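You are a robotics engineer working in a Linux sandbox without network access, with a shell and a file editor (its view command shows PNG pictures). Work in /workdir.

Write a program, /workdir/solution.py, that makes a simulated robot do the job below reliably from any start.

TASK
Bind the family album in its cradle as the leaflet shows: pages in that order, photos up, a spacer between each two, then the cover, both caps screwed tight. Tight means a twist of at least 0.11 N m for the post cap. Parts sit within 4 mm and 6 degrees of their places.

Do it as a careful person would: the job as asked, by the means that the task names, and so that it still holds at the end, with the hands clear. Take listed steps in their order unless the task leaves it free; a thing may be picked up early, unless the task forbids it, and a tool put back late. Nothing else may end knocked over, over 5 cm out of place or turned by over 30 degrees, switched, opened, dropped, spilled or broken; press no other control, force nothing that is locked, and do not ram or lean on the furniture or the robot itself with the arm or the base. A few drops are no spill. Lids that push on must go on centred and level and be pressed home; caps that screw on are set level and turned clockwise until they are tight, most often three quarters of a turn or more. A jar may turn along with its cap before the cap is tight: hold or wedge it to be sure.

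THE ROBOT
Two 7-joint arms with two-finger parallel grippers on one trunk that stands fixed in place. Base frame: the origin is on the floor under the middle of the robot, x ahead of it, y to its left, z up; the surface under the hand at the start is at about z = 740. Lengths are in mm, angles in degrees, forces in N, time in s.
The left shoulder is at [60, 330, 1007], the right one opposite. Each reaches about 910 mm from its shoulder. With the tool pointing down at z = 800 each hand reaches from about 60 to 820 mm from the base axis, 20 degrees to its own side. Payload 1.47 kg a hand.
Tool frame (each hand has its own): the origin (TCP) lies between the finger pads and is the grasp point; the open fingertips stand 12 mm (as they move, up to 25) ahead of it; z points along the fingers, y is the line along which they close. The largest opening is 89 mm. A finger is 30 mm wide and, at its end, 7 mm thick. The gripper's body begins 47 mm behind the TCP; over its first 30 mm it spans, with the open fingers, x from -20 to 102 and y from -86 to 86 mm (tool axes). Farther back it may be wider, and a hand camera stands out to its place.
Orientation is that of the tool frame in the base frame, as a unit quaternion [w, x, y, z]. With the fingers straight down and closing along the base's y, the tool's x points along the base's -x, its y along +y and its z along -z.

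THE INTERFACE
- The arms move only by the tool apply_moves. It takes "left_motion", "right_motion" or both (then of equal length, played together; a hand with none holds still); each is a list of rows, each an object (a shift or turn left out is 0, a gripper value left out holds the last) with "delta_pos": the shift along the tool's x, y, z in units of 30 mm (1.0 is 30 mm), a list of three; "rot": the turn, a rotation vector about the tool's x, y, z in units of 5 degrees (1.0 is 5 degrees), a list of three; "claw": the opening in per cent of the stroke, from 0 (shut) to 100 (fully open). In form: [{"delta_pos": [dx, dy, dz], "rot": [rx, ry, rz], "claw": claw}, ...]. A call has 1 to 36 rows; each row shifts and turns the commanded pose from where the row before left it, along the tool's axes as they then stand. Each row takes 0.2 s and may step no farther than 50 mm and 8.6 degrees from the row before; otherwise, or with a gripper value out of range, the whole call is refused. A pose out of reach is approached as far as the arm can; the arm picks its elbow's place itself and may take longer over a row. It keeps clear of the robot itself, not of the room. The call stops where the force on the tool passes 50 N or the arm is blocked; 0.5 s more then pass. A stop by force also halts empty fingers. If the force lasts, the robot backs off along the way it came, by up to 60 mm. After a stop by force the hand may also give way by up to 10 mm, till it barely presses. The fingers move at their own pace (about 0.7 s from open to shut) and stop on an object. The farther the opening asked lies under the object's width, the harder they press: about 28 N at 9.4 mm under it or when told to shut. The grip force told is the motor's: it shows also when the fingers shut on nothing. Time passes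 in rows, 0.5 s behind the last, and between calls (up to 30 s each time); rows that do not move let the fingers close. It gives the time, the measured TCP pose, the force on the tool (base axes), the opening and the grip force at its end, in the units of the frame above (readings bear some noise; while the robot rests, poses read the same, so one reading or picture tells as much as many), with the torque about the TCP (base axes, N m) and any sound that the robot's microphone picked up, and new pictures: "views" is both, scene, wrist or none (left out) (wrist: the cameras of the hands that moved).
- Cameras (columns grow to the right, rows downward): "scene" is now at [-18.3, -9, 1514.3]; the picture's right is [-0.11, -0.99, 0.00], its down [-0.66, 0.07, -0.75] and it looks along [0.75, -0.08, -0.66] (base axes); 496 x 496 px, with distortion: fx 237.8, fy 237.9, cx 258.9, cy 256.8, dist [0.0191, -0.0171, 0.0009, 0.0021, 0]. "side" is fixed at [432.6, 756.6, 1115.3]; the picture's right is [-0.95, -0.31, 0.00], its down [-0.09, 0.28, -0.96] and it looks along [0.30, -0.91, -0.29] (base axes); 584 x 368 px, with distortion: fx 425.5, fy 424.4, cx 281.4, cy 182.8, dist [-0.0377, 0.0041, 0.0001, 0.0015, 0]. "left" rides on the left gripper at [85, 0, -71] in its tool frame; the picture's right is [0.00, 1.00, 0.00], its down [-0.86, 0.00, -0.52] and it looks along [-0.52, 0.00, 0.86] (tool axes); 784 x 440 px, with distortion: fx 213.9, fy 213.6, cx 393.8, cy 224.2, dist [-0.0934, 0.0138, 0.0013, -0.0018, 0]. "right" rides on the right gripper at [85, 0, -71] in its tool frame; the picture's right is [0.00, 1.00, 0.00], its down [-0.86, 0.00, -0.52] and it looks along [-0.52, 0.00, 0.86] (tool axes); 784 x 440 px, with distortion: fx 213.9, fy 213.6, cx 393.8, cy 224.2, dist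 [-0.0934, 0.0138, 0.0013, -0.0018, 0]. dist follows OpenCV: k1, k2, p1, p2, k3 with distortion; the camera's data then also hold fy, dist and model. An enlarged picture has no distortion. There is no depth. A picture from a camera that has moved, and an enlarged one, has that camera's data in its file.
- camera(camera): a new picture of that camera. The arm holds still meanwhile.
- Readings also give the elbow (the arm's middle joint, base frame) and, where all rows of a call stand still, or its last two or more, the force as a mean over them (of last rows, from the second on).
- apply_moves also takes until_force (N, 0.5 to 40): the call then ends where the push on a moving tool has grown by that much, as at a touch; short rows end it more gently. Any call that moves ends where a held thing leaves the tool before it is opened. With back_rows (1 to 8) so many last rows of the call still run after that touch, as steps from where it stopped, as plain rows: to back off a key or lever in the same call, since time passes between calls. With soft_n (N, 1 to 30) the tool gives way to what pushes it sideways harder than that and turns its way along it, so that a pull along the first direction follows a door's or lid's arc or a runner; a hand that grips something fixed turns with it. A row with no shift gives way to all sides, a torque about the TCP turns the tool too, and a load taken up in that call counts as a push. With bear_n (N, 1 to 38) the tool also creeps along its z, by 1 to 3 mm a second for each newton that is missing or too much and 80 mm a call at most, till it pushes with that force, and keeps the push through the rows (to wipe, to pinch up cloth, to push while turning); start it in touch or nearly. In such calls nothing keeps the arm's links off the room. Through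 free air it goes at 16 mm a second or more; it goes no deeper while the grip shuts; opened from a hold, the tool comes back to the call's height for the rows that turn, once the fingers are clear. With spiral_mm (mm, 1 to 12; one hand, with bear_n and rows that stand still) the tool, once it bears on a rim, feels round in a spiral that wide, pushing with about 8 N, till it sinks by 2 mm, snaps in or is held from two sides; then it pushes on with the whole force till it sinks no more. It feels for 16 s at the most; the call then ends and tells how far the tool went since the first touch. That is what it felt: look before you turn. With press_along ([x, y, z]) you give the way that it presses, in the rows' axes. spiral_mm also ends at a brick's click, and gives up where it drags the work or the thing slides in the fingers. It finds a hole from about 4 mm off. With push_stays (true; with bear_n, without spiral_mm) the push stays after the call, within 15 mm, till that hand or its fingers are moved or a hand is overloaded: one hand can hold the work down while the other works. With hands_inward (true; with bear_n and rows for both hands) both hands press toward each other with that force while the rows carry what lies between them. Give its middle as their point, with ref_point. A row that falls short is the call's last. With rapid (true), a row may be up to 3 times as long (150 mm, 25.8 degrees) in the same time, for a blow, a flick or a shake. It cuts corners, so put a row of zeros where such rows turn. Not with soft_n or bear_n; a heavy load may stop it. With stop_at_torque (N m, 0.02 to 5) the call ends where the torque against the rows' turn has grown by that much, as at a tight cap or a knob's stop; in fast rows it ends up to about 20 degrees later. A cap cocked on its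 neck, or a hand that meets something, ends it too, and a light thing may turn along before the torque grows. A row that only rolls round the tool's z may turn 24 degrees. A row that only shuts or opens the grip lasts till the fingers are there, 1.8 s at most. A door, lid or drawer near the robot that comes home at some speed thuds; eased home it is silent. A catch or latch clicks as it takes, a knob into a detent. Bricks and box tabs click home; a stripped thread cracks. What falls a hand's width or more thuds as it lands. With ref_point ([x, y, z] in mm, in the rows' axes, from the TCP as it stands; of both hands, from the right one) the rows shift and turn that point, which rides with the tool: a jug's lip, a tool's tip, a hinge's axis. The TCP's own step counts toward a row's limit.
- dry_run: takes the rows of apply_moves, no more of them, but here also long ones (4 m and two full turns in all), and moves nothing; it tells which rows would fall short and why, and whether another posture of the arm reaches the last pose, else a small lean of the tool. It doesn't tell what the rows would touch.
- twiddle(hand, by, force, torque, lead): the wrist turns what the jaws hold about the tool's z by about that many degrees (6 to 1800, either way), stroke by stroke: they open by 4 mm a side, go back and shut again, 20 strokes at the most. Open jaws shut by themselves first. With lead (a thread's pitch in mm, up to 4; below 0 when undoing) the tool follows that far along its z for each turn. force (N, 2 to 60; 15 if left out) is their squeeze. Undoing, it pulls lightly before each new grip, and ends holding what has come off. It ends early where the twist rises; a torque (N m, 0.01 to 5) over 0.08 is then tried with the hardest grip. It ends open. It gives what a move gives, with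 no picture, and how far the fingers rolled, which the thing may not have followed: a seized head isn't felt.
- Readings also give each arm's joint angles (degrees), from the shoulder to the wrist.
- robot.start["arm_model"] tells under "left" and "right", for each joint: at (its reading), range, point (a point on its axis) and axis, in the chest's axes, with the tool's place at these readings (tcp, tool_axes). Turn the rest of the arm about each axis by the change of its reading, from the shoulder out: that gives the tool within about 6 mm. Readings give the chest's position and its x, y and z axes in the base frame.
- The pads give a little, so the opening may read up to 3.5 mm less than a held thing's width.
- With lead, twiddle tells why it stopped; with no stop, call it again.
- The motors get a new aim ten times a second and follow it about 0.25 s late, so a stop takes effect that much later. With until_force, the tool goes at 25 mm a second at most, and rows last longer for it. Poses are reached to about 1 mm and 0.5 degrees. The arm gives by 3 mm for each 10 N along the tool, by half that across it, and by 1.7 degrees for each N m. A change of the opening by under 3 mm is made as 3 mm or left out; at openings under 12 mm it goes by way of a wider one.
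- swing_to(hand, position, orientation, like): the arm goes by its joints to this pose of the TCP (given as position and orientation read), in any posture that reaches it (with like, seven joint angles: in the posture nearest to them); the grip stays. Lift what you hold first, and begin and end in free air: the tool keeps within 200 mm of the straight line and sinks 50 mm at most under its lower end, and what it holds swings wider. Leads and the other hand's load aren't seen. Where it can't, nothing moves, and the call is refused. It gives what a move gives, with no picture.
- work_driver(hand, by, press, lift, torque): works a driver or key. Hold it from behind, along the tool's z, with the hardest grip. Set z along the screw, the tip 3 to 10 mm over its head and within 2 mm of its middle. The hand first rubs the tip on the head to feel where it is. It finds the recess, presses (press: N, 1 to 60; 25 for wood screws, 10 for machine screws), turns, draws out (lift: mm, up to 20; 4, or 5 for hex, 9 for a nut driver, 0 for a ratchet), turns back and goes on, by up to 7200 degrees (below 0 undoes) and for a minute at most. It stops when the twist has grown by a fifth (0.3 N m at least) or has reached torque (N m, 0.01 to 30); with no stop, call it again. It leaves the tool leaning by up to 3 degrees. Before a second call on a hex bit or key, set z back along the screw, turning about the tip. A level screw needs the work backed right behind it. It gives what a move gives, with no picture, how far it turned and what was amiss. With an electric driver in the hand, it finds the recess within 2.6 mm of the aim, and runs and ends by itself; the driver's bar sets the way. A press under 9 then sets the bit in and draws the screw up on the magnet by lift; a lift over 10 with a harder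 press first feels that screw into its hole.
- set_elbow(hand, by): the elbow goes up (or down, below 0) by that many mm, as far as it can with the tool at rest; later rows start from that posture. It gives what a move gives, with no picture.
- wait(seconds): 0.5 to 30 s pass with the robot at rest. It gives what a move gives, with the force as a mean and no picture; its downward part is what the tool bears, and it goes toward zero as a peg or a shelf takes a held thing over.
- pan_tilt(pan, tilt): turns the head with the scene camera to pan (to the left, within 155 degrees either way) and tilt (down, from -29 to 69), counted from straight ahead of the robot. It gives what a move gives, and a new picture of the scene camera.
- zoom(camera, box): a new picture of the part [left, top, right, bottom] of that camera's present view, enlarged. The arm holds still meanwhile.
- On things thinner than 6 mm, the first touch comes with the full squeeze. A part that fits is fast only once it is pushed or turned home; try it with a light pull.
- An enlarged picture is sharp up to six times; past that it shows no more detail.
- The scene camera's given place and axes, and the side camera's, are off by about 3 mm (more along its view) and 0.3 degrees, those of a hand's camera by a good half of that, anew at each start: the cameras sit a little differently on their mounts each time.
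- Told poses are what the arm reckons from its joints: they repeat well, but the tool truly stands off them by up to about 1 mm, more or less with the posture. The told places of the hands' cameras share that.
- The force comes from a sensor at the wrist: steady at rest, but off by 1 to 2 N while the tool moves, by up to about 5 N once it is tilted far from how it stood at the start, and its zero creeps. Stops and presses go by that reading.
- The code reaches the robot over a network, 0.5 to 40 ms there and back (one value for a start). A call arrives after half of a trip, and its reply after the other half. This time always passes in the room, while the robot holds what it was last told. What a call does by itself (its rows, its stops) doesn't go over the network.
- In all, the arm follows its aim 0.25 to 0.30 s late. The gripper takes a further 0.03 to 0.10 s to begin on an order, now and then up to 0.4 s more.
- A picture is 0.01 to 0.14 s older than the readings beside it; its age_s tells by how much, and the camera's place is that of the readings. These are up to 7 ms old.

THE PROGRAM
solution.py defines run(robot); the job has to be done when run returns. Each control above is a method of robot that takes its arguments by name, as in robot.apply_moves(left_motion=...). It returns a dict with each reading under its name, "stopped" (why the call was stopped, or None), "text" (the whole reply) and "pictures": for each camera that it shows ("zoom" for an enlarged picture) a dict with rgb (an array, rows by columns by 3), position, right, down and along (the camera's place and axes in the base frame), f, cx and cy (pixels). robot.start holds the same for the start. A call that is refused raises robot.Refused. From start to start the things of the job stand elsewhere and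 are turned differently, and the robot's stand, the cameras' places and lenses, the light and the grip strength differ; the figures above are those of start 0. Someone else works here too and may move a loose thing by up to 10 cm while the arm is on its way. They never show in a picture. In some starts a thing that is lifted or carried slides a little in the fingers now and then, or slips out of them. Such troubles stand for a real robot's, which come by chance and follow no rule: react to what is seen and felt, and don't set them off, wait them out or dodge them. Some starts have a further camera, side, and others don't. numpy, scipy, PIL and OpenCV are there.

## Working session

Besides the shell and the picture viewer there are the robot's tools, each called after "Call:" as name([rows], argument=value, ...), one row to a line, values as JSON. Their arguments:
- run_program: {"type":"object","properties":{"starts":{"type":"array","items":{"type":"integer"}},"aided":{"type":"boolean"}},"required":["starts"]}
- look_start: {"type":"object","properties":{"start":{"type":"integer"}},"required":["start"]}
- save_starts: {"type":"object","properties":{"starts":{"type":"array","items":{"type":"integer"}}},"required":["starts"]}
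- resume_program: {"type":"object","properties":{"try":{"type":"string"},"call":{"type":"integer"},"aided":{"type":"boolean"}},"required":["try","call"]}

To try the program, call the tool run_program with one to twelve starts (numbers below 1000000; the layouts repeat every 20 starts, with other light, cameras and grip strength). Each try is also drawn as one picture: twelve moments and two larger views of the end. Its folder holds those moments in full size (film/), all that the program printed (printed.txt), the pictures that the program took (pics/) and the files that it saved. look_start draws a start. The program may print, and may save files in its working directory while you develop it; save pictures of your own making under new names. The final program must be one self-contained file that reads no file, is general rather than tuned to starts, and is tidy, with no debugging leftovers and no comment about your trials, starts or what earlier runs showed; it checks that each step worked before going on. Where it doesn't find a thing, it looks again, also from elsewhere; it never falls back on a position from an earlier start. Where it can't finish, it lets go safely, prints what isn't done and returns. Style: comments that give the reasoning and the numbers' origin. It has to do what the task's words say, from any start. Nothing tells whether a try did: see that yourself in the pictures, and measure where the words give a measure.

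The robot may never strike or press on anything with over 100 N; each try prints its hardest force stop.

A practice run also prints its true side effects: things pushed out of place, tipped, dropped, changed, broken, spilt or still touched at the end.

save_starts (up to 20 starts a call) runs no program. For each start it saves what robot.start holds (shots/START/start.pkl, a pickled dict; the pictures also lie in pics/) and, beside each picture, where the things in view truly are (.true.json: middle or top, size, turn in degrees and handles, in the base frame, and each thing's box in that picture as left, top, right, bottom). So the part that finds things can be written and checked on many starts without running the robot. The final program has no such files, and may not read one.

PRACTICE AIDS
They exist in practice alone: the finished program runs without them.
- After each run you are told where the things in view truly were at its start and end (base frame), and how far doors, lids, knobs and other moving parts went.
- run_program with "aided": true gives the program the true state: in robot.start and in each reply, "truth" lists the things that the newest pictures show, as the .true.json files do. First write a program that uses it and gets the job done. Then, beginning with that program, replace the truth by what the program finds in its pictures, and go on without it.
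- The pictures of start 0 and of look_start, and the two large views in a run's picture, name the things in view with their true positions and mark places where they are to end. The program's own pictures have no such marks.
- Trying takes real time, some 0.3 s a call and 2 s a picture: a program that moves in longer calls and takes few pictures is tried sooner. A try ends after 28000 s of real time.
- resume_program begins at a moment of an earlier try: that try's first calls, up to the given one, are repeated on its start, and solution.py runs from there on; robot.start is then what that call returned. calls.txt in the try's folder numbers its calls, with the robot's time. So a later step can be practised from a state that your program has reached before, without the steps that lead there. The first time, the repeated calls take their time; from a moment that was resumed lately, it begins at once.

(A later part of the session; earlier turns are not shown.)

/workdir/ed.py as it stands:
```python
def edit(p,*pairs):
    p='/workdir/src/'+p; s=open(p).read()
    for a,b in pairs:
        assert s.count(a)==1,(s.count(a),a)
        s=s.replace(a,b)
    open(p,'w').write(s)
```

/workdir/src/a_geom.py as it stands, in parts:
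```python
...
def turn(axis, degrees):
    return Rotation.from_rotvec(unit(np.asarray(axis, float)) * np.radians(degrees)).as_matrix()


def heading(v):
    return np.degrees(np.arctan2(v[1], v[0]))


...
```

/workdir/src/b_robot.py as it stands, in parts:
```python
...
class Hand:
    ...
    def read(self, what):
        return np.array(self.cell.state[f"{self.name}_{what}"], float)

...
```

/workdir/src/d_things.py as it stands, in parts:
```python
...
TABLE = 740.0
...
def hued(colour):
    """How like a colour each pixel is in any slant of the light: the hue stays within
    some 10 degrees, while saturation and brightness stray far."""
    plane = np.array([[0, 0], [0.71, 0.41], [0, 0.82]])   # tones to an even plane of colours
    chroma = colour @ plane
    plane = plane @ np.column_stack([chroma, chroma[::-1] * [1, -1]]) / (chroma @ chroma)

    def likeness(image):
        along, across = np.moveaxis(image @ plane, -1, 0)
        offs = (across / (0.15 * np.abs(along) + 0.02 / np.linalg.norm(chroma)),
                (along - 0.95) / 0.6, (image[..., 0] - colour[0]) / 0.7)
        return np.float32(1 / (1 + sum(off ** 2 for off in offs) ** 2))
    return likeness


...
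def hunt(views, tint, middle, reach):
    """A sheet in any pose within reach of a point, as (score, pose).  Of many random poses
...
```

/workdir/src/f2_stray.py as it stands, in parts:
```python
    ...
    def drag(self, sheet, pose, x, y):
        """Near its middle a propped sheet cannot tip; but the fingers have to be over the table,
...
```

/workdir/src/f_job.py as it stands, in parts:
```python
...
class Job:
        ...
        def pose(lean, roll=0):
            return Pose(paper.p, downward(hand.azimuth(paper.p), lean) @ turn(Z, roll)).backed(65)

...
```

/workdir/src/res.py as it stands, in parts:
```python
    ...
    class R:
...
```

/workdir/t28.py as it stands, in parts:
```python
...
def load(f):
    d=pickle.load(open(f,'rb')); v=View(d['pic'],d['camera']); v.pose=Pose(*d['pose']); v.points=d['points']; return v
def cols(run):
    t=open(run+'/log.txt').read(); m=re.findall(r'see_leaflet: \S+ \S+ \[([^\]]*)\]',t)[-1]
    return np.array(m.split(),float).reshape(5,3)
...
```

```bash
cd /workdir && cat src/g_small.py src/dev.py src/drop.py src/x15.py; diff bak/src_092/f2_stray.py src/f2_stray.py
```

```text
    # ------------------------------------------------------------ spacers and caps

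    def support(self, point):
        """The height of what lies under a point: the album, the tray's floor or the table."""
        x, y, _ = self.spine.inverse() @ point
        if abs(x) < 70 and -168 < y < 20:
            return self.stack_top
        if np.abs((self.tray.inverse() @ point)[:2]).max() < 100:
            return TRAY_FLOOR
        return TABLE

    def lookouts(self):
        """Where to look for a small part: the tray, then the table all round.  After
        trouble the album comes first, since nothing may be left lying on it."""
        album = self.spine.at_height(self.stack_top) @ [0, -50, 0]
        if self.again:
            yield album
        yield self.tray.p
        for view in itertools.islice(self.overviews(), 2):
            self.tray = self.see_tray(view) or self.tray
            yield self.tray.p
        for x, y in ((-130, 120), (-130, 330), (60, 420), (60, 140), (-130, -80)):
            yield np.array([album[0] + x, album[1] + y, TABLE])

    def find_parts(self, finder):
        """Look down with the left hand, spot by spot, till the finder sees parts."""
        hand = self.left
        if self.again:
            self.view_album()
        self.park(self.right)
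        for spot in self.lookouts():
            lookout = overhead(hand, spot, 260)
            if hand.aim.R[2, 2] > -0.6:
                self.park(hand)
            hand.rise(lookout.p[2])
            hand.move(lookout, width=STROKE)
            view = self.cell.look("left", spot, 170)
            found = finder(view, spot)
            if found:
                if np.linalg.norm((found[0].p - self.tray.p)[:2]) < 200:
                    tray = locate(view, TRAY, self.tray, 100, 30, 4, (4, 4, 0, 0, 0, 3), pale_wood)
                    self.tray = tray or self.tray
                return found
        raise Trouble("it cannot be found")

    def roomiest(self, grasps, width, held, others):
        """Of grasps in their order of liking, the first that keeps 3 mm off the tray's rim
        and rails and off other parts; after trouble, farther."""
        rim = [(-97, s, 97, s) for s in (-97, 97)] + [(s, -97, s, 97) for s in (-97, 97)]
        rails = [(x, -94, x, 94) for x in RAILS]
        obstacles = rods(self.tray, 3, *rim) + rods(self.tray, 4, *rails) + others
        return max(grasps, key=lambda grasp: min(room(grasp, width, held, obstacles), 3 + self.again))

    def pick(self, part, grasp, width, least_depth):
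        """Take a small part with the left hand; tells how deep its fingers got."""
        hand = self.left
        hand.move(grasp.shifted(14 * Z), speed=80)
        if hand.move(grasp, until_force=4):
            hand.move(hand.aim.shifted(3 * Z), hand.aim.shifted(0.3 * Z))
        depth = part.p[2] - (hand.pose @ [[-15, 0, TIP], [15, 0, TIP]])[:, 2].min()
        DBG(depth)
        if depth < least_depth:
            raise Trouble("the fingers met something beside it")
        hand.grip(0)
        self.check_hold(hand, width)
        hand.load, hand.way_back = hand.pose.inverse() @ part, [hand.aim]
        hand.carry(hand.aim.shifted(25 * Z), speed=60)
        hand.rise(POST_TIP + 60)
        hand.way_back.append(hand.aim)
        self.check_hold(hand, width)
        return depth

    def see_spacers(self, view, spot):
        """Grey bars; their holes tell them from the fingers and from shadows."""
        found = []
        for score, pose in scan(view, STRIP, Pose(spot + SPACER * Z), 170, 2.5, spread(90, 2.5), GREY, count=6):
            pose, share = refine(view, STRIP, pose, (3, 3, 6, 0, 0, 3), 5, GREY)
            DBG(score, share, pose, scan(view, HOLES, pose, 2, 0.7)[0][0])
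            if score > 0.35 and share > 0.75 and scan(view, HOLES, pose, 2, 0.7)[0][0] > 0.56:
                found.append(Pose(pose.p, turn(Z, (heading(pose.R[:, 0]) + 90) % 180 - 90)))
        return found

    def take_spacer(self):
        hand = self.left
        strip, *others = self.find_parts(self.see_spacers)
        others = [rod for other in others for rod in rods(other, SPACER_WIDTH / 2, (-58, 0, 58, 0))]

        def grasp(lean, shift=0):
            """Deep between the tray's rails, or else down to whatever it lies on."""
            point = strip @ [shift, 0, 0]
            point[2] = max(point[2] - SPACER - 7.5, self.support(point) + 0.3)
            return pinch(point, heading(strip.R[:, 0]), lean)

        lean = hand.least_lean(grasp, lambda lean: pinch(self.spine.p + 15 * Z, heading(self.spine.R[:, 0]), lean))
        hand.move(grasp(lean).shifted([-20, 0, 45]), width=36)
        view = self.cell.look("left", strip @ STRIP.rim, 20)
        strip = locate(view, HOLED_STRIP, strip, 12, 4, 1.5, (3, 3, 5, 0, 4, 3), GREY, least=0.35)
        if strip is None:
            raise Trouble("it has moved")
        on_rails = np.abs((strip @ PAIR)[:, 2] - RAIL_TOP - SPACER).max() < 2.5
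        if on_rails:
            strip = upright(strip, RAIL_TOP + SPACER)
        grasps = [grasp(lean, shift) for shift in sorted(spread(24, 3), key=abs)]
        best = self.roomiest(grasps, 36, SPACER_WIDTH, others)
        if self.pick(strip, best, SPACER_WIDTH, 1.5) > 6:
            if on_rails:
                self.vacant = self.tray.inverse() @ strip
        elif self.vacant is not None:
            place = self.tray @ Pose([RAILS.mean(), self.vacant.p[1], SPACER]) @ hand.load.inverse()
            hand.way_back = [place, place.shifted(12 * Z), place.at_height(hand.aim.p[2])]
            raise Trouble("it is held by the very tips, and goes back on the rails for a deeper grip")

    def see_held_spacer(self, reach):
        hand = self.left
        guess = hand.pose @ hand.load
        view = self.cell.look("left", guess @ STRIP.rim, 12)
        found = locate(view, HOLED_STRIP, guess, (reach, 2), 0, 1, (3, 1, 3, 0, 4, 1), GREY, guess.R, 0.3)
        if found is None:
            raise Trouble("it cannot be seen in the hand")
        hand.load = hand.pose.inverse() @ found

    def add_spacer(self):
        hand = self.left

        def place(z, x=0, y=0):
            return self.spine.at_height(z + SPACER) @ Pose([x, y, 0]) @ hand.load.inverse()

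        if self.let_go:
            self.let_go = False   # if this second look fails too, it is taken up again
            hand.move(overhead(hand, self.spine.p, 200), width=STROKE)
        else:
            self.take_spacer()
            lookout = place(POST_TIP + 30, -60, 24)
            hand.carry(lookout)
            self.see_posts("left", 12)
            self.see_held_spacer(10)
            self.line_up(place, lambda: self.see_held_spacer(5))
            # The fingertips stand up to 8 mm below it.
            hand.move(place(self.stack_top + 9), speed=15, until_force=3)
            if hand.pose.p[2] > place(POST_TIP - 2).p[2]:
                raise Trouble("it does not go over the posts")
            self.check_hold(hand, SPACER_WIDTH)
            hand.load, self.let_go = None, True
            hand.grip(SPACER_WIDTH + 5)
            hand.move(hand.aim.shifted(30 * Z), speed=80)
            hand.move(lookout.shifted(-14 * Y), width=60)
        self.check_stack(hand, STRIP, SPACER, GREY)

    def see_caps(self, view, spot):
        found = []
        top = self.support(spot) + CAP_HEIGHT
        for score, pose in scan(view, CAP, Pose(spot).at_height(top), 170, 2.5, tint=BRASS, count=4, apart=17):
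            pose, share = refine(view, CAP, pose, (3, 3, 0, 0, 0, 0), 4, BRASS)
            ray = pose.p - view.pose.p
            # On the cover it would lie higher, and so nearer to the camera.
            point = next(point for z in (self.stack_top, TRAY_FLOOR, TABLE)
                         for point in [view.pose.p + ray * (z + CAP_HEIGHT - view.pose.p[2]) / ray[2]]
                         if self.support(point) >= z)
            DBG(score, share, point)
            bound = any(np.linalg.norm((self.spine @ PAIR[i] - point)[:2]) < 12 for i in self.capped)
            if score > 0.45 and share > 0.65 and not bound:
                found.append(Pose(point))
        return found

    def see_cap_face(self, guess, reach):
        view = self.cell.look("left", guess.p, reach + 16)
        cap = locate(view, CAP, guess, reach, 0, 1, (2, 2, 0, 0, 0, 0), BRASS)
        if cap is None:
            raise Trouble("it is not where it was")
        return refine(view, CAP_FACE, cap, (1, 1, 0, 0, 0, 0), 1, BRASS)[0]

    def turning_lean(self, post):
        facing = self.left.azimuth(post)
        return self.left.least_lean(*[lambda lean, way=way: pinch(post, facing + way, lean, 8) for way in (-45, 45)])

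    def find_upright_cap(self):
        """A cap that stands bore down, and the other one as an obstacle.  From above, one
        that has fallen shows its bore or its oblong side; it is tipped on till it stands."""
        hand = self.left
        for _ in range(6):
            cap, *others = self.find_parts(self.see_caps)
            others = [rod for other in others for rod in rods(other, CAP_WIDTH / 2, (0, 0, 0, 0))]
            hand.move(overhead(hand, cap.p, 200))
            view = self.cell.look("left", cap.p, 30)
            round_, face = scan(view, CAP, cap, 8, 0.7, tint=BRASS)[0]
            oblong, side = scan(view, CAP_SIDE, cap, 8, 1, spread(90, 5), BRASS)[0]
            bore = scan(view, BORE, face, 1, 0.5)[0][0]
            DBG(round_, oblong, bore, face, side)
            if max(round_, oblong) < 0.4:
                raise Trouble("it has moved")
            if oblong > round_:
                self.tumble(side, (0, 180, 90, -90), others, lying=True)
            elif bore > 0.45:
                self.tumble(Pose(face.p, self.tray.R), sorted(spread(90, 15), key=abs), others)
            else:
                return face, others
        raise Trouble("it does not come to stand bore down")

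    def tumble(self, cap, ways, others, lying=False):
        """Take a cap, tip it forward by 75 degrees (its balance is at 61) and set it down on
        the tray's free floor.  One that lies wedged is taken by its faces and only moved there."""
        hand = self.left
        foot = cap.at_height(self.support(cap.p) + 0.5).p
        facing = hand.azimuth(foot)
        ways = [way for way in np.add(ways, heading(cap.R[:, 0])) if level(way) @ level(facing) > -0.5]

        def grasp(way, ahead):
            lean = hand.least_lean(lambda lean: pinch(foot, way, lean, ahead), least=-10)
            return pinch(foot, way, lean, ahead)

        best = self.roomiest([grasp(way, ahead) for way in ways for ahead in (6, 12, 0, -12)],
                             32, CAP_HEIGHT if lying else CAP_WIDTH, others)
        hand.move(best.shifted(50 * Z), width=32)
        by_faces = lying and abs(best.R[:, 1] @ cap.R[:, 0]) > 0.7
        self.pick(cap, best, CAP_HEIGHT if by_faces else CAP_WIDTH, 6)
        middle = best.inverse() @ (foot + ((CAP_WIDTH if lying else CAP_HEIGHT) / 2 - 0.5) * Z)
        spots = self.tray.at_height(TRAY_FLOOR + 11.5) @ [[-52, y, 0] for y in (0, 45, -45)]
        spot = max(spots, key=lambda spot: min([60] + [np.linalg.norm(spot[:2] - rod[0]) for rod in others]))
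        along = heading(self.tray.R[:, 0])
        tipped = downward(along + 90) if by_faces else downward(along, 65)
        place = Pose(spot - tipped @ middle, tipped)
        hand.carry(place.shifted(80 * Z), place.shifted(25 * Z))
        hand.move(place, until_force=3)
        hand.load = None
        hand.grip(hand.width + 8)
        hand.move(hand.aim.shifted(45 * Z), pinch(spot + 130 * Z, along, 10), speed=120)
        self.park(hand)

    def take_cap(self, post):
        """The cap sits 8 mm behind the fingers' middle, where there is room for that."""
        hand = self.left
        cap, others = self.find_upright_cap()
        along = hand.azimuth(cap.p) if self.support(cap.p) != TRAY_FLOOR else heading(self.tray.R[:, 0])

        def grasp(lean, way=0, ahead=8):
            return pinch(cap.p - (CAP_HEIGHT - 3) * Z, along + way, lean, ahead)

        def best():
            return self.roomiest([grasp(lean, way, ahead) for way in sorted(spread(90, 15), key=abs)
                                  for ahead in (8, 11, 0, -8, -11)], 32, CAP_WIDTH, others)

        lean = max(self.turning_lean(post), hand.least_lean(grasp))
        hand.move(best().shifted(40 * Z - 10 * level(along)), width=32)
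        cap = self.see_cap_face(cap, 8)
        grasp = best()
        self.pick(Pose(cap.p, turn(Z, heading(grasp.R[:, 0]))), grasp, CAP_WIDTH, 5)

    def see_held_cap(self):
        """It can only slide down between the pads, which its bearing from the camera shows."""
        hand = self.left
        guess = hand.pose @ hand.load
        found = locate(self.cell.look("left", guess.p, 22), CAP_FACE, guess, (6, 1.5), 0, 0.7,
                       (0, 1, 2, 0, 0, 0), None, guess.R[:, ::-1], 0.4)
        if found is None or (hand.pose.inverse() @ found.p)[2] > TIP - 1:
            raise Trouble("it has slid in the fingers")
        hand.load = hand.pose.inverse() @ found

    def set_cap(self, index):
        """The cap's bore takes the post from about 1 mm off and then sinks by 2.5 to 4.5 mm.
        A first touch beside the bore tells the tip's height; then feel for the bore."""
        hand = self.left
        facing = turn(Z, hand.azimuth(self.spine @ PAIR[index]))

        def place(z, off):
            post = Pose(self.spine @ PAIR[index] + facing @ off, facing)
            return post.at_height(z + CAP_HEIGHT) @ hand.load.inverse()

        def touch(off):
            """Where the cap's top comes to rest."""
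            hand.move(hand.aim.at_height(place(POST_TIP + 4, off).p[2]), place(POST_TIP + 3, off), speed=60)
            hand.move(place(POST_TIP - 7, off), speed=10, until_force=2.5)
            self.see_held_cap()
            return (hand.pose @ hand.load).p

        hand.carry(place(POST_TIP + 25, -50 * X))
        self.see_posts("left", 8, PAIR[index:index + 1])
        self.see_held_cap()
        hand.move(place(POST_TIP + 12, 5.5 * Y))
        on_tip = touch(5.5 * Y)[2]   # off toward a pad, where the push cannot tilt it
        high = on_tip - POST_TIP - CAP_HEIGHT
        DBG(high)
        if abs(high) > 3:
            self.riding = np.sign(PAIR[index, 0]) * (high > 0)
            raise Trouble(f"its post was felt {high:+.0f} mm off the right height")
        rings = [radius * level(way) for radius in (1.3, 2.4) for way in (180, 0, 120, 300, 60, 240)]
        for off in [0 * X] + rings:
            cap = touch(off - 0.6 * X)   # the view from beyond the post errs about so much
            DBG(off, on_tip - cap[2], cap - self.spine @ PAIR[index])
            if 1.5 < on_tip - cap[2] < 6:
                hand.load, self.let_go = None, True
                return cap
        raise Trouble("it does not go on its post")

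    def add_cap(self, index):
        hand = self.left
        post = self.spine @ PAIR[index]
        if self.let_go:
            self.let_go = False   # unless it is still there, it has to be fetched again
            self.view_album()
            self.park(self.right)
            top = (self.spine @ Pose(PAIR[index])).at_height(SHOULDER + CAP_HEIGHT + 1.5)
            hand.move(overhead(hand, top.p, 200), width=CAP_WIDTH + 8)
            axis, self.let_go = self.see_cap_face(top, 5).p, True
            hand.move(pinch(axis + 10 * Z, hand.azimuth(post), self.turning_lean(post), 8))
        else:
            if self.riding:
                side, self.riding = self.riding, 0
                self.push_off_fence(side)
            self.take_cap(post)
            axis = self.set_cap(index)
        self.tighten(axis)
        self.capped.append(index)
        hand.move(hand.aim.shifted(40 * Z), speed=80)

    def tighten(self, axis):
        """Turn clockwise, stroke by stroke, till the twist passes 0.125 N m twice running."""
        hand = self.left
        facing, lean = hand.azimuth(axis), self.turning_lean(Pose(axis).at_height(POST_TIP).p)
        axis = Pose(axis).at_height(self.stack_top + 3.5).p

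        def stroke(start, end):
            ways = np.linspace(start, end, int(abs(end - start) / 8) + 2)
            return [pinch(axis, facing + way, lean, 8) for way in ways]

        def way():
            return (heading(hand.aim.R[:, 0]) - facing + 180) % 360 - 180

        half = 60 if max(hand.stretch(pose) for pose in stroke(60, -60)) < EASY_STRETCH + 5 else 45
        stopped = False
        for _ in range(30):   # the thread takes a good four turns
            hand.grip(CAP_WIDTH + 8)
            hand.move(*stroke(way(), half), spin=43)
            hand.grip(0)
            self.check_hold(hand, CAP_WIDTH)
            before, stopped = stopped, hand.move(*stroke(half, -half)[1:], spin=43, stop_at_torque=0.125)
            DBG(_, stopped, way(), hand.read("ft_force"))
            if before and stopped and way() > half - 35:
                # The pads slide at 0.14 to 0.2 N m, so a last short pull cannot overdo it.
                hand.move(*stroke(way(), way() - 25)[1:], spin=43)
                hand.grip(CAP_WIDTH + 8)
                return
        raise Trouble("it does not get tight")


def run(robot):
    job = Job(robot)
    steps = [("reading the leaflet and finding the album", job.get_ready), ("page 1", job.add_sheet)]
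    for page in (2, 3, 4):
        steps += [(f"spacer {page - 1}", job.add_spacer), (f"page {page}", job.add_sheet)]
    # The far cap comes first: the hand reaches over the near post to turn it.
    steps += [("the cover", job.add_sheet), ("squaring the album in its cradle", job.square_up),
              ("the far cap", lambda: job.add_cap(1)), ("the near cap", lambda: job.add_cap(0)),
              ("the last check of the album's place", job.square_up)]
    while steps and job.attempt(*steps[0]):
        steps.pop(0)
    job.clear()
    print("Not done: " + "; ".join(name for name, _ in steps) if steps else "The album is bound.")

# ---- development hooks
import pickle as _pk, sys as _sys
np.set_printoptions(precision=2,suppress=True,linewidth=170)
_N=[0]; _look=Cell.look; _call=Cell.call
def _look2(self,camera,points,margin):
    v=_look(self,camera,points,margin); _N[0]+=1
    tag='%03d_%s'%(_N[0],globals().get('TAG') or _sys._getframe(1).f_code.co_name); globals()['TAG']=None
    cv2.imwrite(tag+'.jpg',v.rgb[:,:,::-1],[1,95])
    _pk.dump(dict(pic=self.state['pictures']['zoom'],points=np.array(points),pose=(v.pose.p,v.pose.R),camera=camera,state={k:x for k,x in self.state.items() if k not in('pictures','arm_model','text')}),open(tag+'.pkl','wb'))
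    v.tag=tag
    return v
Cell.look=_look2
_LOG=open('log.txt','w'); _C=[0]
def _call2(self,control,**a):
    _C[0]+=1
    r=_call(self,control,**a)
    h=a.get('hand') or ('left' if 'left_motion' in a else 'right' if 'right_motion' in a else None)
    if h:
        s=self.state; f=_sys._getframe(1); names=[]
        while f and len(names)<3:
            if f.f_code.co_name not in('move','grip'): names.append('%s:%d'%(f.f_code.co_name,f.f_lineno))
            f=f.f_back
        _LOG.write('%d t%.0f %s %s p%s q%s F%s T%s w%.1f g%.0f %s %s %s\n'%(_C[0],s['time'],h[0],names[0]+'<'+names[1],s[h+'_position'],[round(x) for x in s[h+'_joint angles']],s[h+'_ft_force'],s[h+'_ft_torque'],s[h+'_width'],s[h+'_grasp_force'],('like%s'%[round(x) for x in a['like']]) if 'like' in a else '',r['stopped'] or '',{k:v for k,v in r.items() if 'sound' in k or 'hear' in k} or '')); _LOG.flush()
    return r
Cell.call=_call2
def tag(t): globals()['TAG']=t
def DBG(*a):
    f=_sys._getframe(1)
    _LOG.write('   #%d %s: %s\n'%(_N[0],f.f_code.co_name,' '.join('%.2f'%x if isinstance(x,(float,np.floating)) else ('p%s r%s'%(x.p,Rotation.from_matrix(x.R).as_rotvec(degrees=True).round(1)) if isinstance(x,Pose) else str(x)) for x in a))); _LOG.flush()

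# practice harness: let sheets go in mid-carry
DROPS={}; _call3=Cell.call; _JOB=[None]
def _dropcall(self,control,**a):
    job=_JOB[0]
    f=_sys._getframe(2)
    if job and control=='apply_moves' and 'right_motion' in a and f.f_code.co_name=='carry':
        k=5-len(job.sheets); stage=1 if len(f.f_locals['poses'])==10 else 0 if f.f_locals['pace'].get('speed')==100 else -5
        if k in DROPS and int(DROPS[k])==stage:
            share=DROPS.pop(k)%1; rows=a['right_motion']; j=int(share*len(rows))
            rows=[dict(r) for r in rows[:j+3]]
            rows[j]['claw']=9; rows+=[{}]*(j+3-len(rows))
            r=_call3(self,control,right_motion=rows)
            r=_call3(self,control,right_motion=[{'claw':0}])
            r=dict(r); r['stopped']='DROPPED %d at %.2f'%(k,stage+share)
            return r
    return _call3(self,control,**a)
Cell.call=_dropcall
_init=Job.__init__
def _init2(self,robot):
    _init(self,robot); _JOB[0]=self
    self.rng=np.random.default_rng(int(abs(sum(robot.start['pictures']['scene']['position']))*1000)%100000)
    plan_drops(self)
Job.__init__=_init2
def plan_drops(job): pass
def plan_drops(job):
    r=job.rng; k=int(r.integers(2)); DROPS[k]=float(r.uniform(1.0,1.3))
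    print('plan',DROPS); job.last=k
    att=job.attempt
    def attempt(name,step):
        if 5-len(job.sheets)>k and job.sheets: print('LAID'); return False
        return att(name,step)
    job.attempt=attempt
35c35,36
<             if score < 0.16:
---
>             # What seems to lie out beyond the table's edge, 200 mm from the rack, is on the floor.
>             if score < 0.16 or pose.p[0] < self.rack[0] - 250:
45,46c46,48
<         """One that still stands on its bound end is taken there.  Any other is slid to a clear
<         bay at the table's edge, and turned till its free end juts out."""
---
>         """One that still stands on its bound end is taken there.  Any other is slid to the
>         table's edge, along it to the bay before the cradle, and turned till its free end juts out."""
>         bay = self.spine.p[1] - 120
54,55d55
<             # Before the cradle; or, right of the rack, clear of the arm's own foot.
<             bay = self.spine.p[1] - 120 if beside > 0 else min(self.rack[1] - 280, -590)
57,58c57,58
<                 self.drag(sheet, pose, x, self.rack[1] + (150 if beside > 0 else -190))
<             elif beside > 0 and x > edge + 90:
---
>                 self.drag(sheet, pose, x, self.rack[1] + (150 if beside > -40 else -190))
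>             elif x > edge + (90 if beside > 0 else 36):
67a68,69
>                 self.view_album()   # the fall may have knocked its top sheet off the posts
>                 self.park(self.right)
```

```bash
cd /workdir && sed -n 40,72p bak/src_092/f2_stray.py; ls runs | tail -40; ls runs/094* | head
```

```text
        pose = right_way_round(views, tint, pose)
        DBG(pose, pose.R[:, 0], pose.R[:, 2])
        return pose

    def reach_for_stray(self, sheet):
        """One that still stands on its bound end is taken there.  Any other is slid to a clear
        bay at the table's edge, and turned till its free end juts out."""
        for round_ in range(10):
            pose = self.see_stray(sheet)
            if pose.R[2, 0] > 0.64:
                return self.stand_up(sheet, pose)
            x, y, _ = pose.p
            self.table_edge = edge = self.table_edge or self.feel_edge(y)
            beside, askew = y - self.rack[1], -heading(-pose.R[:, 0])
            # Before the cradle; or, right of the rack, clear of the arm's own foot.
            bay = self.spine.p[1] - 120 if beside > 0 else min(self.rack[1] - 280, -590)
            if x > self.rack[0] - 60 and -150 < beside < 100:
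                self.drag(sheet, pose, x, self.rack[1] + (150 if beside > 0 else -190))
            elif beside > 0 and x > edge + 90:
                # Out from between rack, cradle and tray; aslant by turns, in case it is wedged.
                self.drag(sheet, pose, edge + 24, y + (0, 70, -50)[round_ % 3])
            elif abs(y - bay) > 40 or abs(askew) > 15 and not edge + 12 < x < edge + 36:
                self.drag(sheet, pose, edge + 22, bay)   # from here its corners pass the cradle
            elif abs(askew) > 15:
                self.spin(sheet, pose, askew)
            elif not max(edge + 12, 315) < x < edge + 60:
                self.drag(sheet, pose, max(edge + 35, 324), y)
            else:
                return self.scoop(pose)
        raise Trouble("it cannot be brought to the table's edge")

    def stand_up(self, sheet, pose):
        """It may lean on a neighbour.  The gap between them is wider lower down, so the fingers
091_start422
091_start423
091_start424
091_start425
091_start426
091_start427
091_start428
091_start429
091_start430
091_start431
092_start432
092_start433
092_start434
092_start435
092_start436
092_start437
092_start438
092_start439
092_start440
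092_start441
093_start442
093_start443
093_start444
093_start445
093_start446
093_start447
093_start448
093_start449
093_start450
093_start451
094_start462
094_start463
094_start464
094_start467
094_start469
094_start470
094_start471
094_start472
094_start474
094_start478
runs/094_start462:
001_overviews.jpg
001_overviews.pkl
002_see_leaflet.jpg
002_see_leaflet.pkl
003_overviews.jpg
003_overviews.pkl
004_overviews.jpg
004_overviews.pkl
005_calibrate.jpg
```

```bash
cd /workdir && cat t28.py; echo ------; cat ht2.py; echo -----; cat ht.py; nproc; grep -c see_stray runs/09[34]*/log.txt
```

```text
import pickle,glob,re,sys,numpy as np
exec(''.join(open('src/'+f).read() for f in 'a_geom.py b_robot.py c_see.py d_things.py e_holds.py'.split()))
def DBG(*a): pass
np.set_printoptions(precision=2,suppress=True,linewidth=170)
def load(f):
    d=pickle.load(open(f,'rb')); v=View(d['pic'],d['camera']); v.pose=Pose(*d['pose']); v.points=d['points']; return v
def cols(run):
    t=open(run+'/log.txt').read(); m=re.findall(r'see_leaflet: \S+ \S+ \[([^\]]*)\]',t)[-1]
    return np.array(m.split(),float).reshape(5,3)
if __name__=='__main__':
  for s,n,p,in ((464,35,[449,-107,745]),(478,31,None),(462,30,None)):
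    run='runs/094_start%d'%s; c=cols(run)[1]; print(s,'leaflet',c)
    v=load(sorted(glob.glob(run+'/*reach_into_rack.pkl'))[1])
    P=v.points; pose=Pose(P.mean(0),axes(unit(P[1]-P[0]),unit(np.cross(P[1]-P[0],P[3]-P[0]))))
    sc,g=scan(v,sheet_end(60,5),pose,20,1.5,spread(4,1),Sheet('',c,2).tint)[0]; g,_=refine(v,sheet_end(130,12),g,(1.5,4,6,3,4,0),3)
    print(' rack',sheet_colour(v,g))
    m=re.search(r'#%d see_stray: (\d+) \S+ p\[([^\]]*)\] r\[([^\]]*)\]'%n,open(run+'/log.txt').read())
    k=int(m[1]); pose=Pose(np.array(m[2].split(),float),Rotation.from_rotvec(np.array(m[3].split(),float),degrees=True).as_matrix())
    for i in range(n-k+1,n+1):
        v=load(run+'/%03d_views_round.pkl'%i)
        pts=pose@[[x,y,0] for x in (-84,84) for y in range(-56,57,8)]
        a=colour_at(v,pts); print('  ',v.camera,a,hued(c)(a))
------
exec(open('ht.py').read().split("def one(f)")[0])
def one(f):
    s=case(f); T=s['T']
    if T is None or T['centre'][2]<700: return None
    sc,p=hunt(s['views'],s['sheet'].tint,np.array(T['centre']),[5,5,5]) if 0 else (0,0)
    # pose from the truth: try the readings of yaw and tilt
    c=np.array(T['centre']); best=[]
    rng=np.random.default_rng(0); turns=Rotation.random(3000000,rng); M=turns.as_matrix()
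    ok=(np.abs(np.degrees(np.arccos(M[:,2,2]))-T.get('tilt',0))<3)&(np.abs(np.abs(M[:,2,:2])@[90,65]-(T['foot_top_z'][1]-T['foot_top_z'][0])/2)<5) if 'foot_top_z' in T else M[:,2,2]**2>0.998
    turns=turns[ok][:20000]; places=c+rng.normal(size=(len(turns),3))*1.5
    views=s['views']; tint=s['sheet'].tint
    layers=[np.dstack([v.tones,tint(v.tones)]).astype(np.float32) for v in views]
    for blur in np.geomspace(4,1,10):
        gap=lambda v:max(blur*v.scale(c),1.2)
        fit=rim_fit(views,[cv2.GaussianBlur(l,(0,0),.5*gap(v)) for v,l in zip(views,layers)],places,turns,gap)-0.002*np.sum((places-c)**2,1)/4
        o=np.argsort(-fit)[:200]; p=Pose(places[o[0]],turns[o[0]].as_matrix()); sc=fit[o[0]]
        par=np.repeat(o,10); n=rng.normal(size=(2000,6))*blur*.4
        places,turns=places[par]+n[:,:3],turns[par]*Rotation.from_rotvec(n[:,3:]/70)
    return f,(p.p,p.R),sc
if __name__=='__main__':
    R=[r for r in pmap(one,sorted(glob.glob(PAT+'/stray*.pk'))) if r]; pickle.dump({f:p for f,p,_ in R},open('gt.pk','wb'))
    tiles=[]
    for f,p,sc in R:
        s=case(f); p=Pose(*p); ims=[]
        for v in s['views'][:3:2]:
            im=draw(v,[p@OUT]); c=v.project(p.p).astype(int); r=int(130*v.scale(p.p)); im=cv2.copyMakeBorder(im,400,400,400,400,0)[c[1]+400-r:c[1]+400+r,c[0]+400-r:c[0]+400+r]
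            ims.append(cv2.resize(im,(150,150),interpolation=cv2.INTER_AREA))
        im=np.hstack(ims); cv2.putText(im,'%s/%s %.2f'%(f[14:17],f[-4],sc),(2,12),0,.45,(0,255,255),1); tiles.append(im)
    while len(tiles)%5: tiles.append(tiles[0]*0)
    cv2.imwrite('v/a.jpg',np.vstack([np.hstack(tiles[i:i+5]) for i in range(0,len(tiles),5)]))
-----
exec(open('hv.py').read().split("if __name__")[0]); exec(open('hunt.py').read())
import time
MODE=int(sys.argv[1]); PAR=[float(x) for x in sys.argv[2:]]
def one(f):
    s=case(f); t0=time.time()
    mid=Pose(*s['rack']).p+[-40,60,100]
    sc,p=hunt(s['views'],hued(s["sheet"].colour),mid,[240,330,100])
    if f in G:
        g=Pose(*G[f]); err=np.linalg.norm((p@OUT)[:,None]-g@OUT,axis=2).min(1).max(); tilt=np.degrees(np.arccos(abs(g.R[2,2])))
    else: err=tilt=-1
    return f,sc,(p.p,p.R),err,tilt,time.time()-t0
R=pmap(one,sorted(glob.glob('runs/056*/stray*.pk'))); pickle.dump(R,open('ht.pk','wb'))
for f,sc,p,err,tilt,t in R:
    if not 0<=err<10: print(f[14:17],f[-4],'%.2f err %.0f tilt %.0f'%(sc,err,tilt),p[0].round(),end='; ')
print('\n',sum(0<=r[3]<10 for r in R),len(G),'time %.1f'%np.mean([r[-1] for r in R]),'scores ok',np.round(sorted(r[1] for r in R if 0<=r[3]<10),2))
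2
runs/093_start442/log.txt:29
runs/093_start443/log.txt:14
runs/093_start444/log.txt:7
runs/093_start445/log.txt:0
runs/093_start446/log.txt:7
runs/093_start447/log.txt:18
runs/093_start448/log.txt:3
runs/093_start449/log.txt:4
runs/093_start450/log.txt:8
runs/093_start451/log.txt:14
runs/094_start462/log.txt:10
runs/094_start463/log.txt:12
runs/094_start464/log.txt:7
runs/094_start467/log.txt:6
runs/094_start469/log.txt:27
runs/094_start470/log.txt:20
runs/094_start471/log.txt:12
runs/094_start472/log.txt:7
runs/094_start474/log.txt:7
runs/094_start478/log.txt:7
```

```bash
cd /workdir && cat > t29.py <<'EOF'
exec(open('t28.py').read().split("if __name__")[0])
import multiprocessing as mp, time
def hued2(colour, a=0.04, b=0.06):
    plane = np.array([[0, 0], [0.71, 0.41], [0, 0.82]])
    chroma = colour @ plane; n=np.linalg.norm(chroma)
    plane = plane @ np.column_stack([chroma, chroma[::-1] * [1, -1]]) / (chroma @ chroma)
    def likeness(image):
        along, across = np.moveaxis(image @ plane, -1, 0)
        offs = (across / (0.15 * np.abs(along) + a / n), (along - 0.95) / (0.6+b/n), (image[..., 0] - colour[0]) / 0.7)
        return np.float32(1 / (1 + sum(off ** 2 for off in offs) ** 2))
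    return likeness
def hued3(colour):
    grey=np.array([0,0.03,0.07]); f=hued2(colour-grey,0.025,0.0)
    return lambda im:f(im-grey)
cases=[]
for run in sorted(glob.glob('runs/09[34]_*')):
    t=open(run+'/log.txt').read(); k=re.search(r'plan \{(\d)',open(run+'/printed.txt').read())
    ms=re.findall(r'#(\d+) see_stray: (\d+) (\S+) p\[([^\]]*)\] r\[([^\]]*)\] tilt',t)
    if not k: continue
    for m in ms[:2]: cases.append((run,int(k[1]),m))
def one(c):
    run,k,m=c; n,cnt=int(m[0]),int(m[1]); col=cols(run)[k]
    views=[load(run+'/%03d_views_round.pkl'%i) for i in range(n-cnt+1,n+1)]
    mid=np.array([*views[0].points[0][:2],TABLE+80]); old=np.array(m[3].split(),float)
    out='%s #%d c%s old %s %s'%(run[5:],n,col,m[2],old.round())
    for f in (hued2,hued3):
        sc,p=hunt(views,f(col),mid,[300,300,80]); out+=' | %.2f d%.0f'%(sc,np.linalg.norm(p.p-old))
    return out
if __name__=='__main__':
    cv2.setNumThreads(1)
    with mp.Pool(2) as P:
        for o in P.imap(one,cases): print(o,flush=True)
EOF
OMP_NUM_THREADS=1 timeout 560 python t29.py
```

```text
093_start442 #55 c[5.16 0.17 0.6 ] old 0.56 [ 366. -203.  775.] | 0.57 d1 | 0.56 d0
093_start442 #59 c[5.16 0.17 0.6 ] old 0.54 [ 295. -203.  748.] | 0.52 d0 | 0.54 d1
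093_start443 #56 c[5.   0.12 0.53] old 0.53 [ 500. -387.  740.] | 0.52 d1 | 0.53 d0
093_start443 #62 c[5.   0.12 0.53] old 0.59 [ 501. -386.  741.] | 0.56 d1 | 0.59 d0
093_start444 #54 c[5.12 0.2  0.61] old 0.10 [646. 284. 765.] | 0.18 d513 | 0.08 d11
093_start444 #60 c[5.12 0.2  0.61] old 0.13 [ 598. -226.  744.] | 0.19 d1 | 0.10 d1
093_start446 #18 c[5.17 0.36 0.05] old 0.11 [719. -26. 782.] | 0.15 d12 | 0.11 d0
093_start446 #24 c[5.17 0.36 0.05] old 0.09 [712. -31. 789.] | 0.14 d1 | 0.10 d5
093_start447 #55 c[4.93 0.17 0.63] old 0.27 [635. -77. 781.] | 0.29 d3 | 0.26 d1
093_start447 #60 c[4.93 0.17 0.63] old 0.31 [638. -75. 778.] | 0.33 d2 | 0.29 d1
093_start448 #32 c[ 5.12 -0.12 -0.13] old 0.24 [ 601. -377.  829.] | 0.26 d2 | 0.26 d1
093_start448 #37 c[ 5.12 -0.12 -0.13] old 0.22 [ 602. -376.  828.] | 0.25 d1 | 0.24 d1
093_start449 #31 c[ 4.98 -0.15 -0.15] old 0.27 [ 554. -299.  840.] | 0.33 d3 | 0.31 d3
093_start449 #37 c[ 4.98 -0.15 -0.15] old 0.24 [ 554. -299.  841.] | 0.30 d2 | 0.28 d1
093_start450 #30 c[ 5.   -0.09 -0.06] old 0.27 [ 451. -233.  861.] | 0.29 d1 | 0.29 d0
093_start450 #34 c[ 5.   -0.09 -0.06] old 0.34 [ 451. -239.  864.] | 0.37 d2 | 0.37 d0
093_start451 #64 c[4.29 0.51 0.13] old 0.38 [ 671. -348.  747.] | 0.40 d0 | 0.36 d0
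093_start451 #69 c[4.29 0.51 0.13] old 0.36 [ 671. -348.  748.] | 0.39 d1 | 0.33 d0
094_start462 #30 c[ 5.06 -0.06 -0.01] old 0.17 [ 416. -229.  834.] | 0.40 d1 | 0.37 d1
094_start462 #34 c[ 5.06 -0.06 -0.01] old 0.18 [ 414. -240.  835.] | 0.40 d2 | 0.37 d2
094_start463 #18 c[5.06 0.4  0.08] old 0.68 [ 369. -347.  747.] | 0.68 d0 | 0.66 d0
094_start463 #23 c[5.06 0.4  0.08] old 0.64 [ 370. -348.  747.] | 0.61 d0 | 0.62 d0
094_start464 #35 c[ 5.17 -0.08 -0.02] old 0.07 [ 447. -105.  754.] | 0.39 d4 | 0.30 d5
094_start464 #41 c[ 5.17 -0.08 -0.02] old 0.07 [ 447. -104.  754.] | 0.40 d4 | 0.30 d4
094_start467 #31 c[ 5.1  -0.14 -0.13] old 0.62 [542. -67. 749.] | 0.65 d1 | 0.65 d0
094_start467 #36 c[ 5.1  -0.14 -0.13] old 0.55 [448. -68. 748.] | 0.60 d0 | 0.60 d0
094_start469 #18 c[5.2  0.45 0.15] old 0.40 [548. -92. 783.] | 0.45 d1 | 0.32 d1
094_start469 #23 c[5.2  0.45 0.15] old 0.44 [548. -91. 783.] | 0.52 d1 | 0.35 d1
094_start470 #31 c[ 4.88 -0.11 -0.12] old 0.55 [452.   7. 770.] | 0.59 d1 | 0.58 d1
094_start470 #36 c[ 4.88 -0.11 -0.12] old 0.56 [450.   6. 774.] | 0.60 d0 | 0.60 d0
094_start471 #22 c[5.27 0.36 0.04] old 0.70 [ 407. -370.  748.] | 0.69 d1 | 0.69 d1
094_start471 #26 c[5.27 0.36 0.04] old 0.66 [ 408. -371.  749.] | 0.63 d1 | 0.65 d1
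094_start472 #18 c[ 5.27  0.3  -0.02] old 0.07 [823. 108. 779.] | 0.13 d146 | 0.12 d49
094_start472 #23 c[ 5.27  0.3  -0.02] old 0.08 [825. 109. 778.] | 0.13 d147 | 0.11 d21
094_start474 #31 c[ 5.21 -0.07 -0.1 ] old 0.08 [ 575. -180.  839.] | 0.14 d110 | 0.13 d111
094_start474 #37 c[ 5.21 -0.07 -0.1 ] old 0.08 [ 510. -272.  804.] | 0.14 d55 | 0.14 d55
094_start478 #31 c[ 5.13 -0.06 -0.06] old 0.09 [ 569. -262.  835.] | 0.09 d30 | 0.11 d0
094_start478 #37 c[ 5.13 -0.06 -0.06] old 0.09 [ 567. -262.  833.] | 0.12 d1 | 0.12 d1
```

```bash
cd /workdir && cat > e7.py <<'EOF'
from ed import edit
edit('d_things.py',
('''    some 10 degrees, while saturation and brightness stray far."""''',
 '''    some 10 degrees, while saturation and brightness stray far.  The cameras' casts
    differ by some 0.05 besides, which matters for a pale colour."""'''),
('''    plane = plane @ np.column_stack([chroma, chroma[::-1] * [1, -1]]) / (chroma @ chroma)
''','''    plane = plane @ np.column_stack([chroma, chroma[::-1] * [1, -1]]) / (chroma @ chroma)
    cast = 0.05 / np.linalg.norm(chroma)
'''),
('''        offs = (across / (0.15 * np.abs(along) + 0.02 / np.linalg.norm(chroma)),
                (along - 0.95) / 0.6, (image[..., 0] - colour[0]) / 0.7)''',
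'''        offs = (across / (0.15 * np.abs(along) + 0.8 * cast), (along - 0.95) / (0.6 + 1.2 * cast),
                (image[..., 0] - colour[0]) / 0.7)'''))
edit('f2_stray.py',
('''            # What seems to lie out beyond the table's edge, 200 mm from the rack, is on the floor.
            if score < 0.16 or pose.p[0] < self.rack[0] - 250:''',
'''            # What seems to lie out beyond the table's edge, 240 mm from the posts, is on the floor.
            if score < 0.16 or pose.p[0] < self.spine.p[0] - 290:'''),
('''        """One that still stands on its bound end is taken there.  Any other is slid to the
        table's edge, along it to the bay before the cradle, and turned till its free end juts out."""
        bay = self.spine.p[1] - 120
''','''        """One that still stands on its bound end is taken there.  Any other is slid to a clear
        bay at the table's edge, and turned till its free end juts out."""
'''),
('''            beside, askew = y - self.rack[1], -heading(-pose.R[:, 0])
''','''            beside = y - self.rack[1]
            # Right of the rack the hand has to come aslant, past the arm's own foot.
            bay = self.spine.p[1] - 120 if beside > 0 else self.rack[1] - 280
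            slant = 0 if beside > 0 else np.clip((bay + 590) / 4, 0, 35)
            askew = -heading(turn(Z, -slant) @ -pose.R[:, 0])
            near, far = max(edge + 12, 315 - slant), edge + 60 - 0.6 * slant
'''),
('''(150 if beside > -40 else -190))
            elif x > edge + (90 if beside > 0 else 36):''','''(150 if beside > -40 else -190))
            elif beside > 0 and x > edge + 90:'''),
('''            elif not max(edge + 12, 315) < x < edge + 60:
                self.drag(sheet, pose, max(edge + 35, 324), y)''',
'''            elif not near < x < far:
                self.drag(sheet, pose, (near + far) / 2, y)'''))
EOF
python e7.py && sh mk.sh src/drop.py src/x15.py; grep -h 'plan' runs/094_start463/printed.txt runs/094_start471/printed.txt runs/093_start443/printed.txt runs/093_start451/printed.txt; for s in 094_start463 094_start471 094_start464 093_start443 093_start451; do echo $s; grep -n 'TROUBLE' runs/$s/log.txt | head -8; done; cat cs.sh
```

```text
plan {0: 1.138449328116123}
plan {0: 1.0324462693089447}
plan {3: 1.0920201224708086}
plan {4: 0.7605258936360194}
094_start463
43:   #13 attempt: TROUBLE page 1 the right hand did not get to [ 490.  -59. 1131.]: DROPPED 0 at 1.14
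114:   #31 attempt: TROUBLE page 1 it has fallen and cannot be seen
126:   #36 attempt: TROUBLE page 1 it has fallen and cannot be seen
138:   #41 attempt: TROUBLE page 1 it has fallen and cannot be seen
146:   #44 attempt: TROUBLE page 1 it has fallen and cannot be seen
156:   #48 attempt: TROUBLE page 1 it has fallen and cannot be seen
168:   #53 attempt: TROUBLE page 1 it has fallen and cannot be seen
180:   #58 attempt: TROUBLE page 1 it has fallen and cannot be seen
094_start471
48:   #17 attempt: TROUBLE page 1 the right hand did not get to [ 490.  -59. 1131.]: DROPPED 0 at 1.03
117:   #34 attempt: TROUBLE page 1 it has fallen and cannot be seen
129:   #39 attempt: TROUBLE page 1 it has fallen and cannot be seen
141:   #44 attempt: TROUBLE page 1 it has fallen and cannot be seen
149:   #47 attempt: TROUBLE page 1 it has fallen and cannot be seen
159:   #51 attempt: TROUBLE page 1 it has fallen and cannot be seen
171:   #56 attempt: TROUBLE page 1 it has fallen and cannot be seen
183:   #61 attempt: TROUBLE page 1 it has fallen and cannot be seen
094_start464
120:   #29 attempt: TROUBLE page 2 the right hand did not get to [ 500.  -59. 1133.]: DROPPED 1 at 1.05
138:   #35 attempt: TROUBLE page 2 it has fallen and cannot be seen
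152:   #41 attempt: TROUBLE page 2 it has fallen and cannot be seen
166:   #47 attempt: TROUBLE page 2 it has fallen and cannot be seen
178:   #52 attempt: TROUBLE page 2 it has fallen and cannot be seen
192:   #58 attempt: TROUBLE page 2 it has fallen and cannot be seen
206:   #64 attempt: TROUBLE page 2 it has fallen and cannot be seen
220:   #70 attempt: TROUBLE page 2 it has fallen and cannot be seen
093_start443
265:   #51 attempt: TROUBLE page 4 the right hand did not get to [ 490.  -59. 1131.]: DROPPED 3 at 1.09
320:   #64 attempt: TROUBLE page 4 it is not where it was seen
349:   #70 attempt: TROUBLE page 4 it has fallen and cannot be seen
357:   #73 attempt: TROUBLE page 4 it has fallen and cannot be seen
372:   #79 attempt: TROUBLE page 4 it has fallen and cannot be seen
380:   #82 attempt: TROUBLE page 4 it has fallen and cannot be seen
388:   #85 attempt: TROUBLE page 4 it has fallen and cannot be seen
396:   #88 attempt: TROUBLE page 4 it has fallen and cannot be seen
093_start451
311:   #58 attempt: TROUBLE the cover the right hand did not get to [ 602. -225. 1147.]: DROPPED 4 at 0.76
367:   #72 attempt: TROUBLE the cover the right hand did not get to [ -321. -1021.   845.]: 159 mm and 0 degrees short
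379:   #75 attempt: TROUBLE the cover it has fallen and cannot be seen
387:   #78 attempt: TROUBLE the cover it has fallen and cannot be seen
399:   #81 attempt: TROUBLE the cover it is not where it was seen
409:   #83 attempt: TROUBLE the cover it has fallen and cannot be seen
417:   #86 attempt: TROUBLE the cover it has fallen and cannot be seen
425:   #89 attempt: TROUBLE the cover it has fallen and cannot be seen
sh mk.sh src/res.py src/case.py src/x12.py
```

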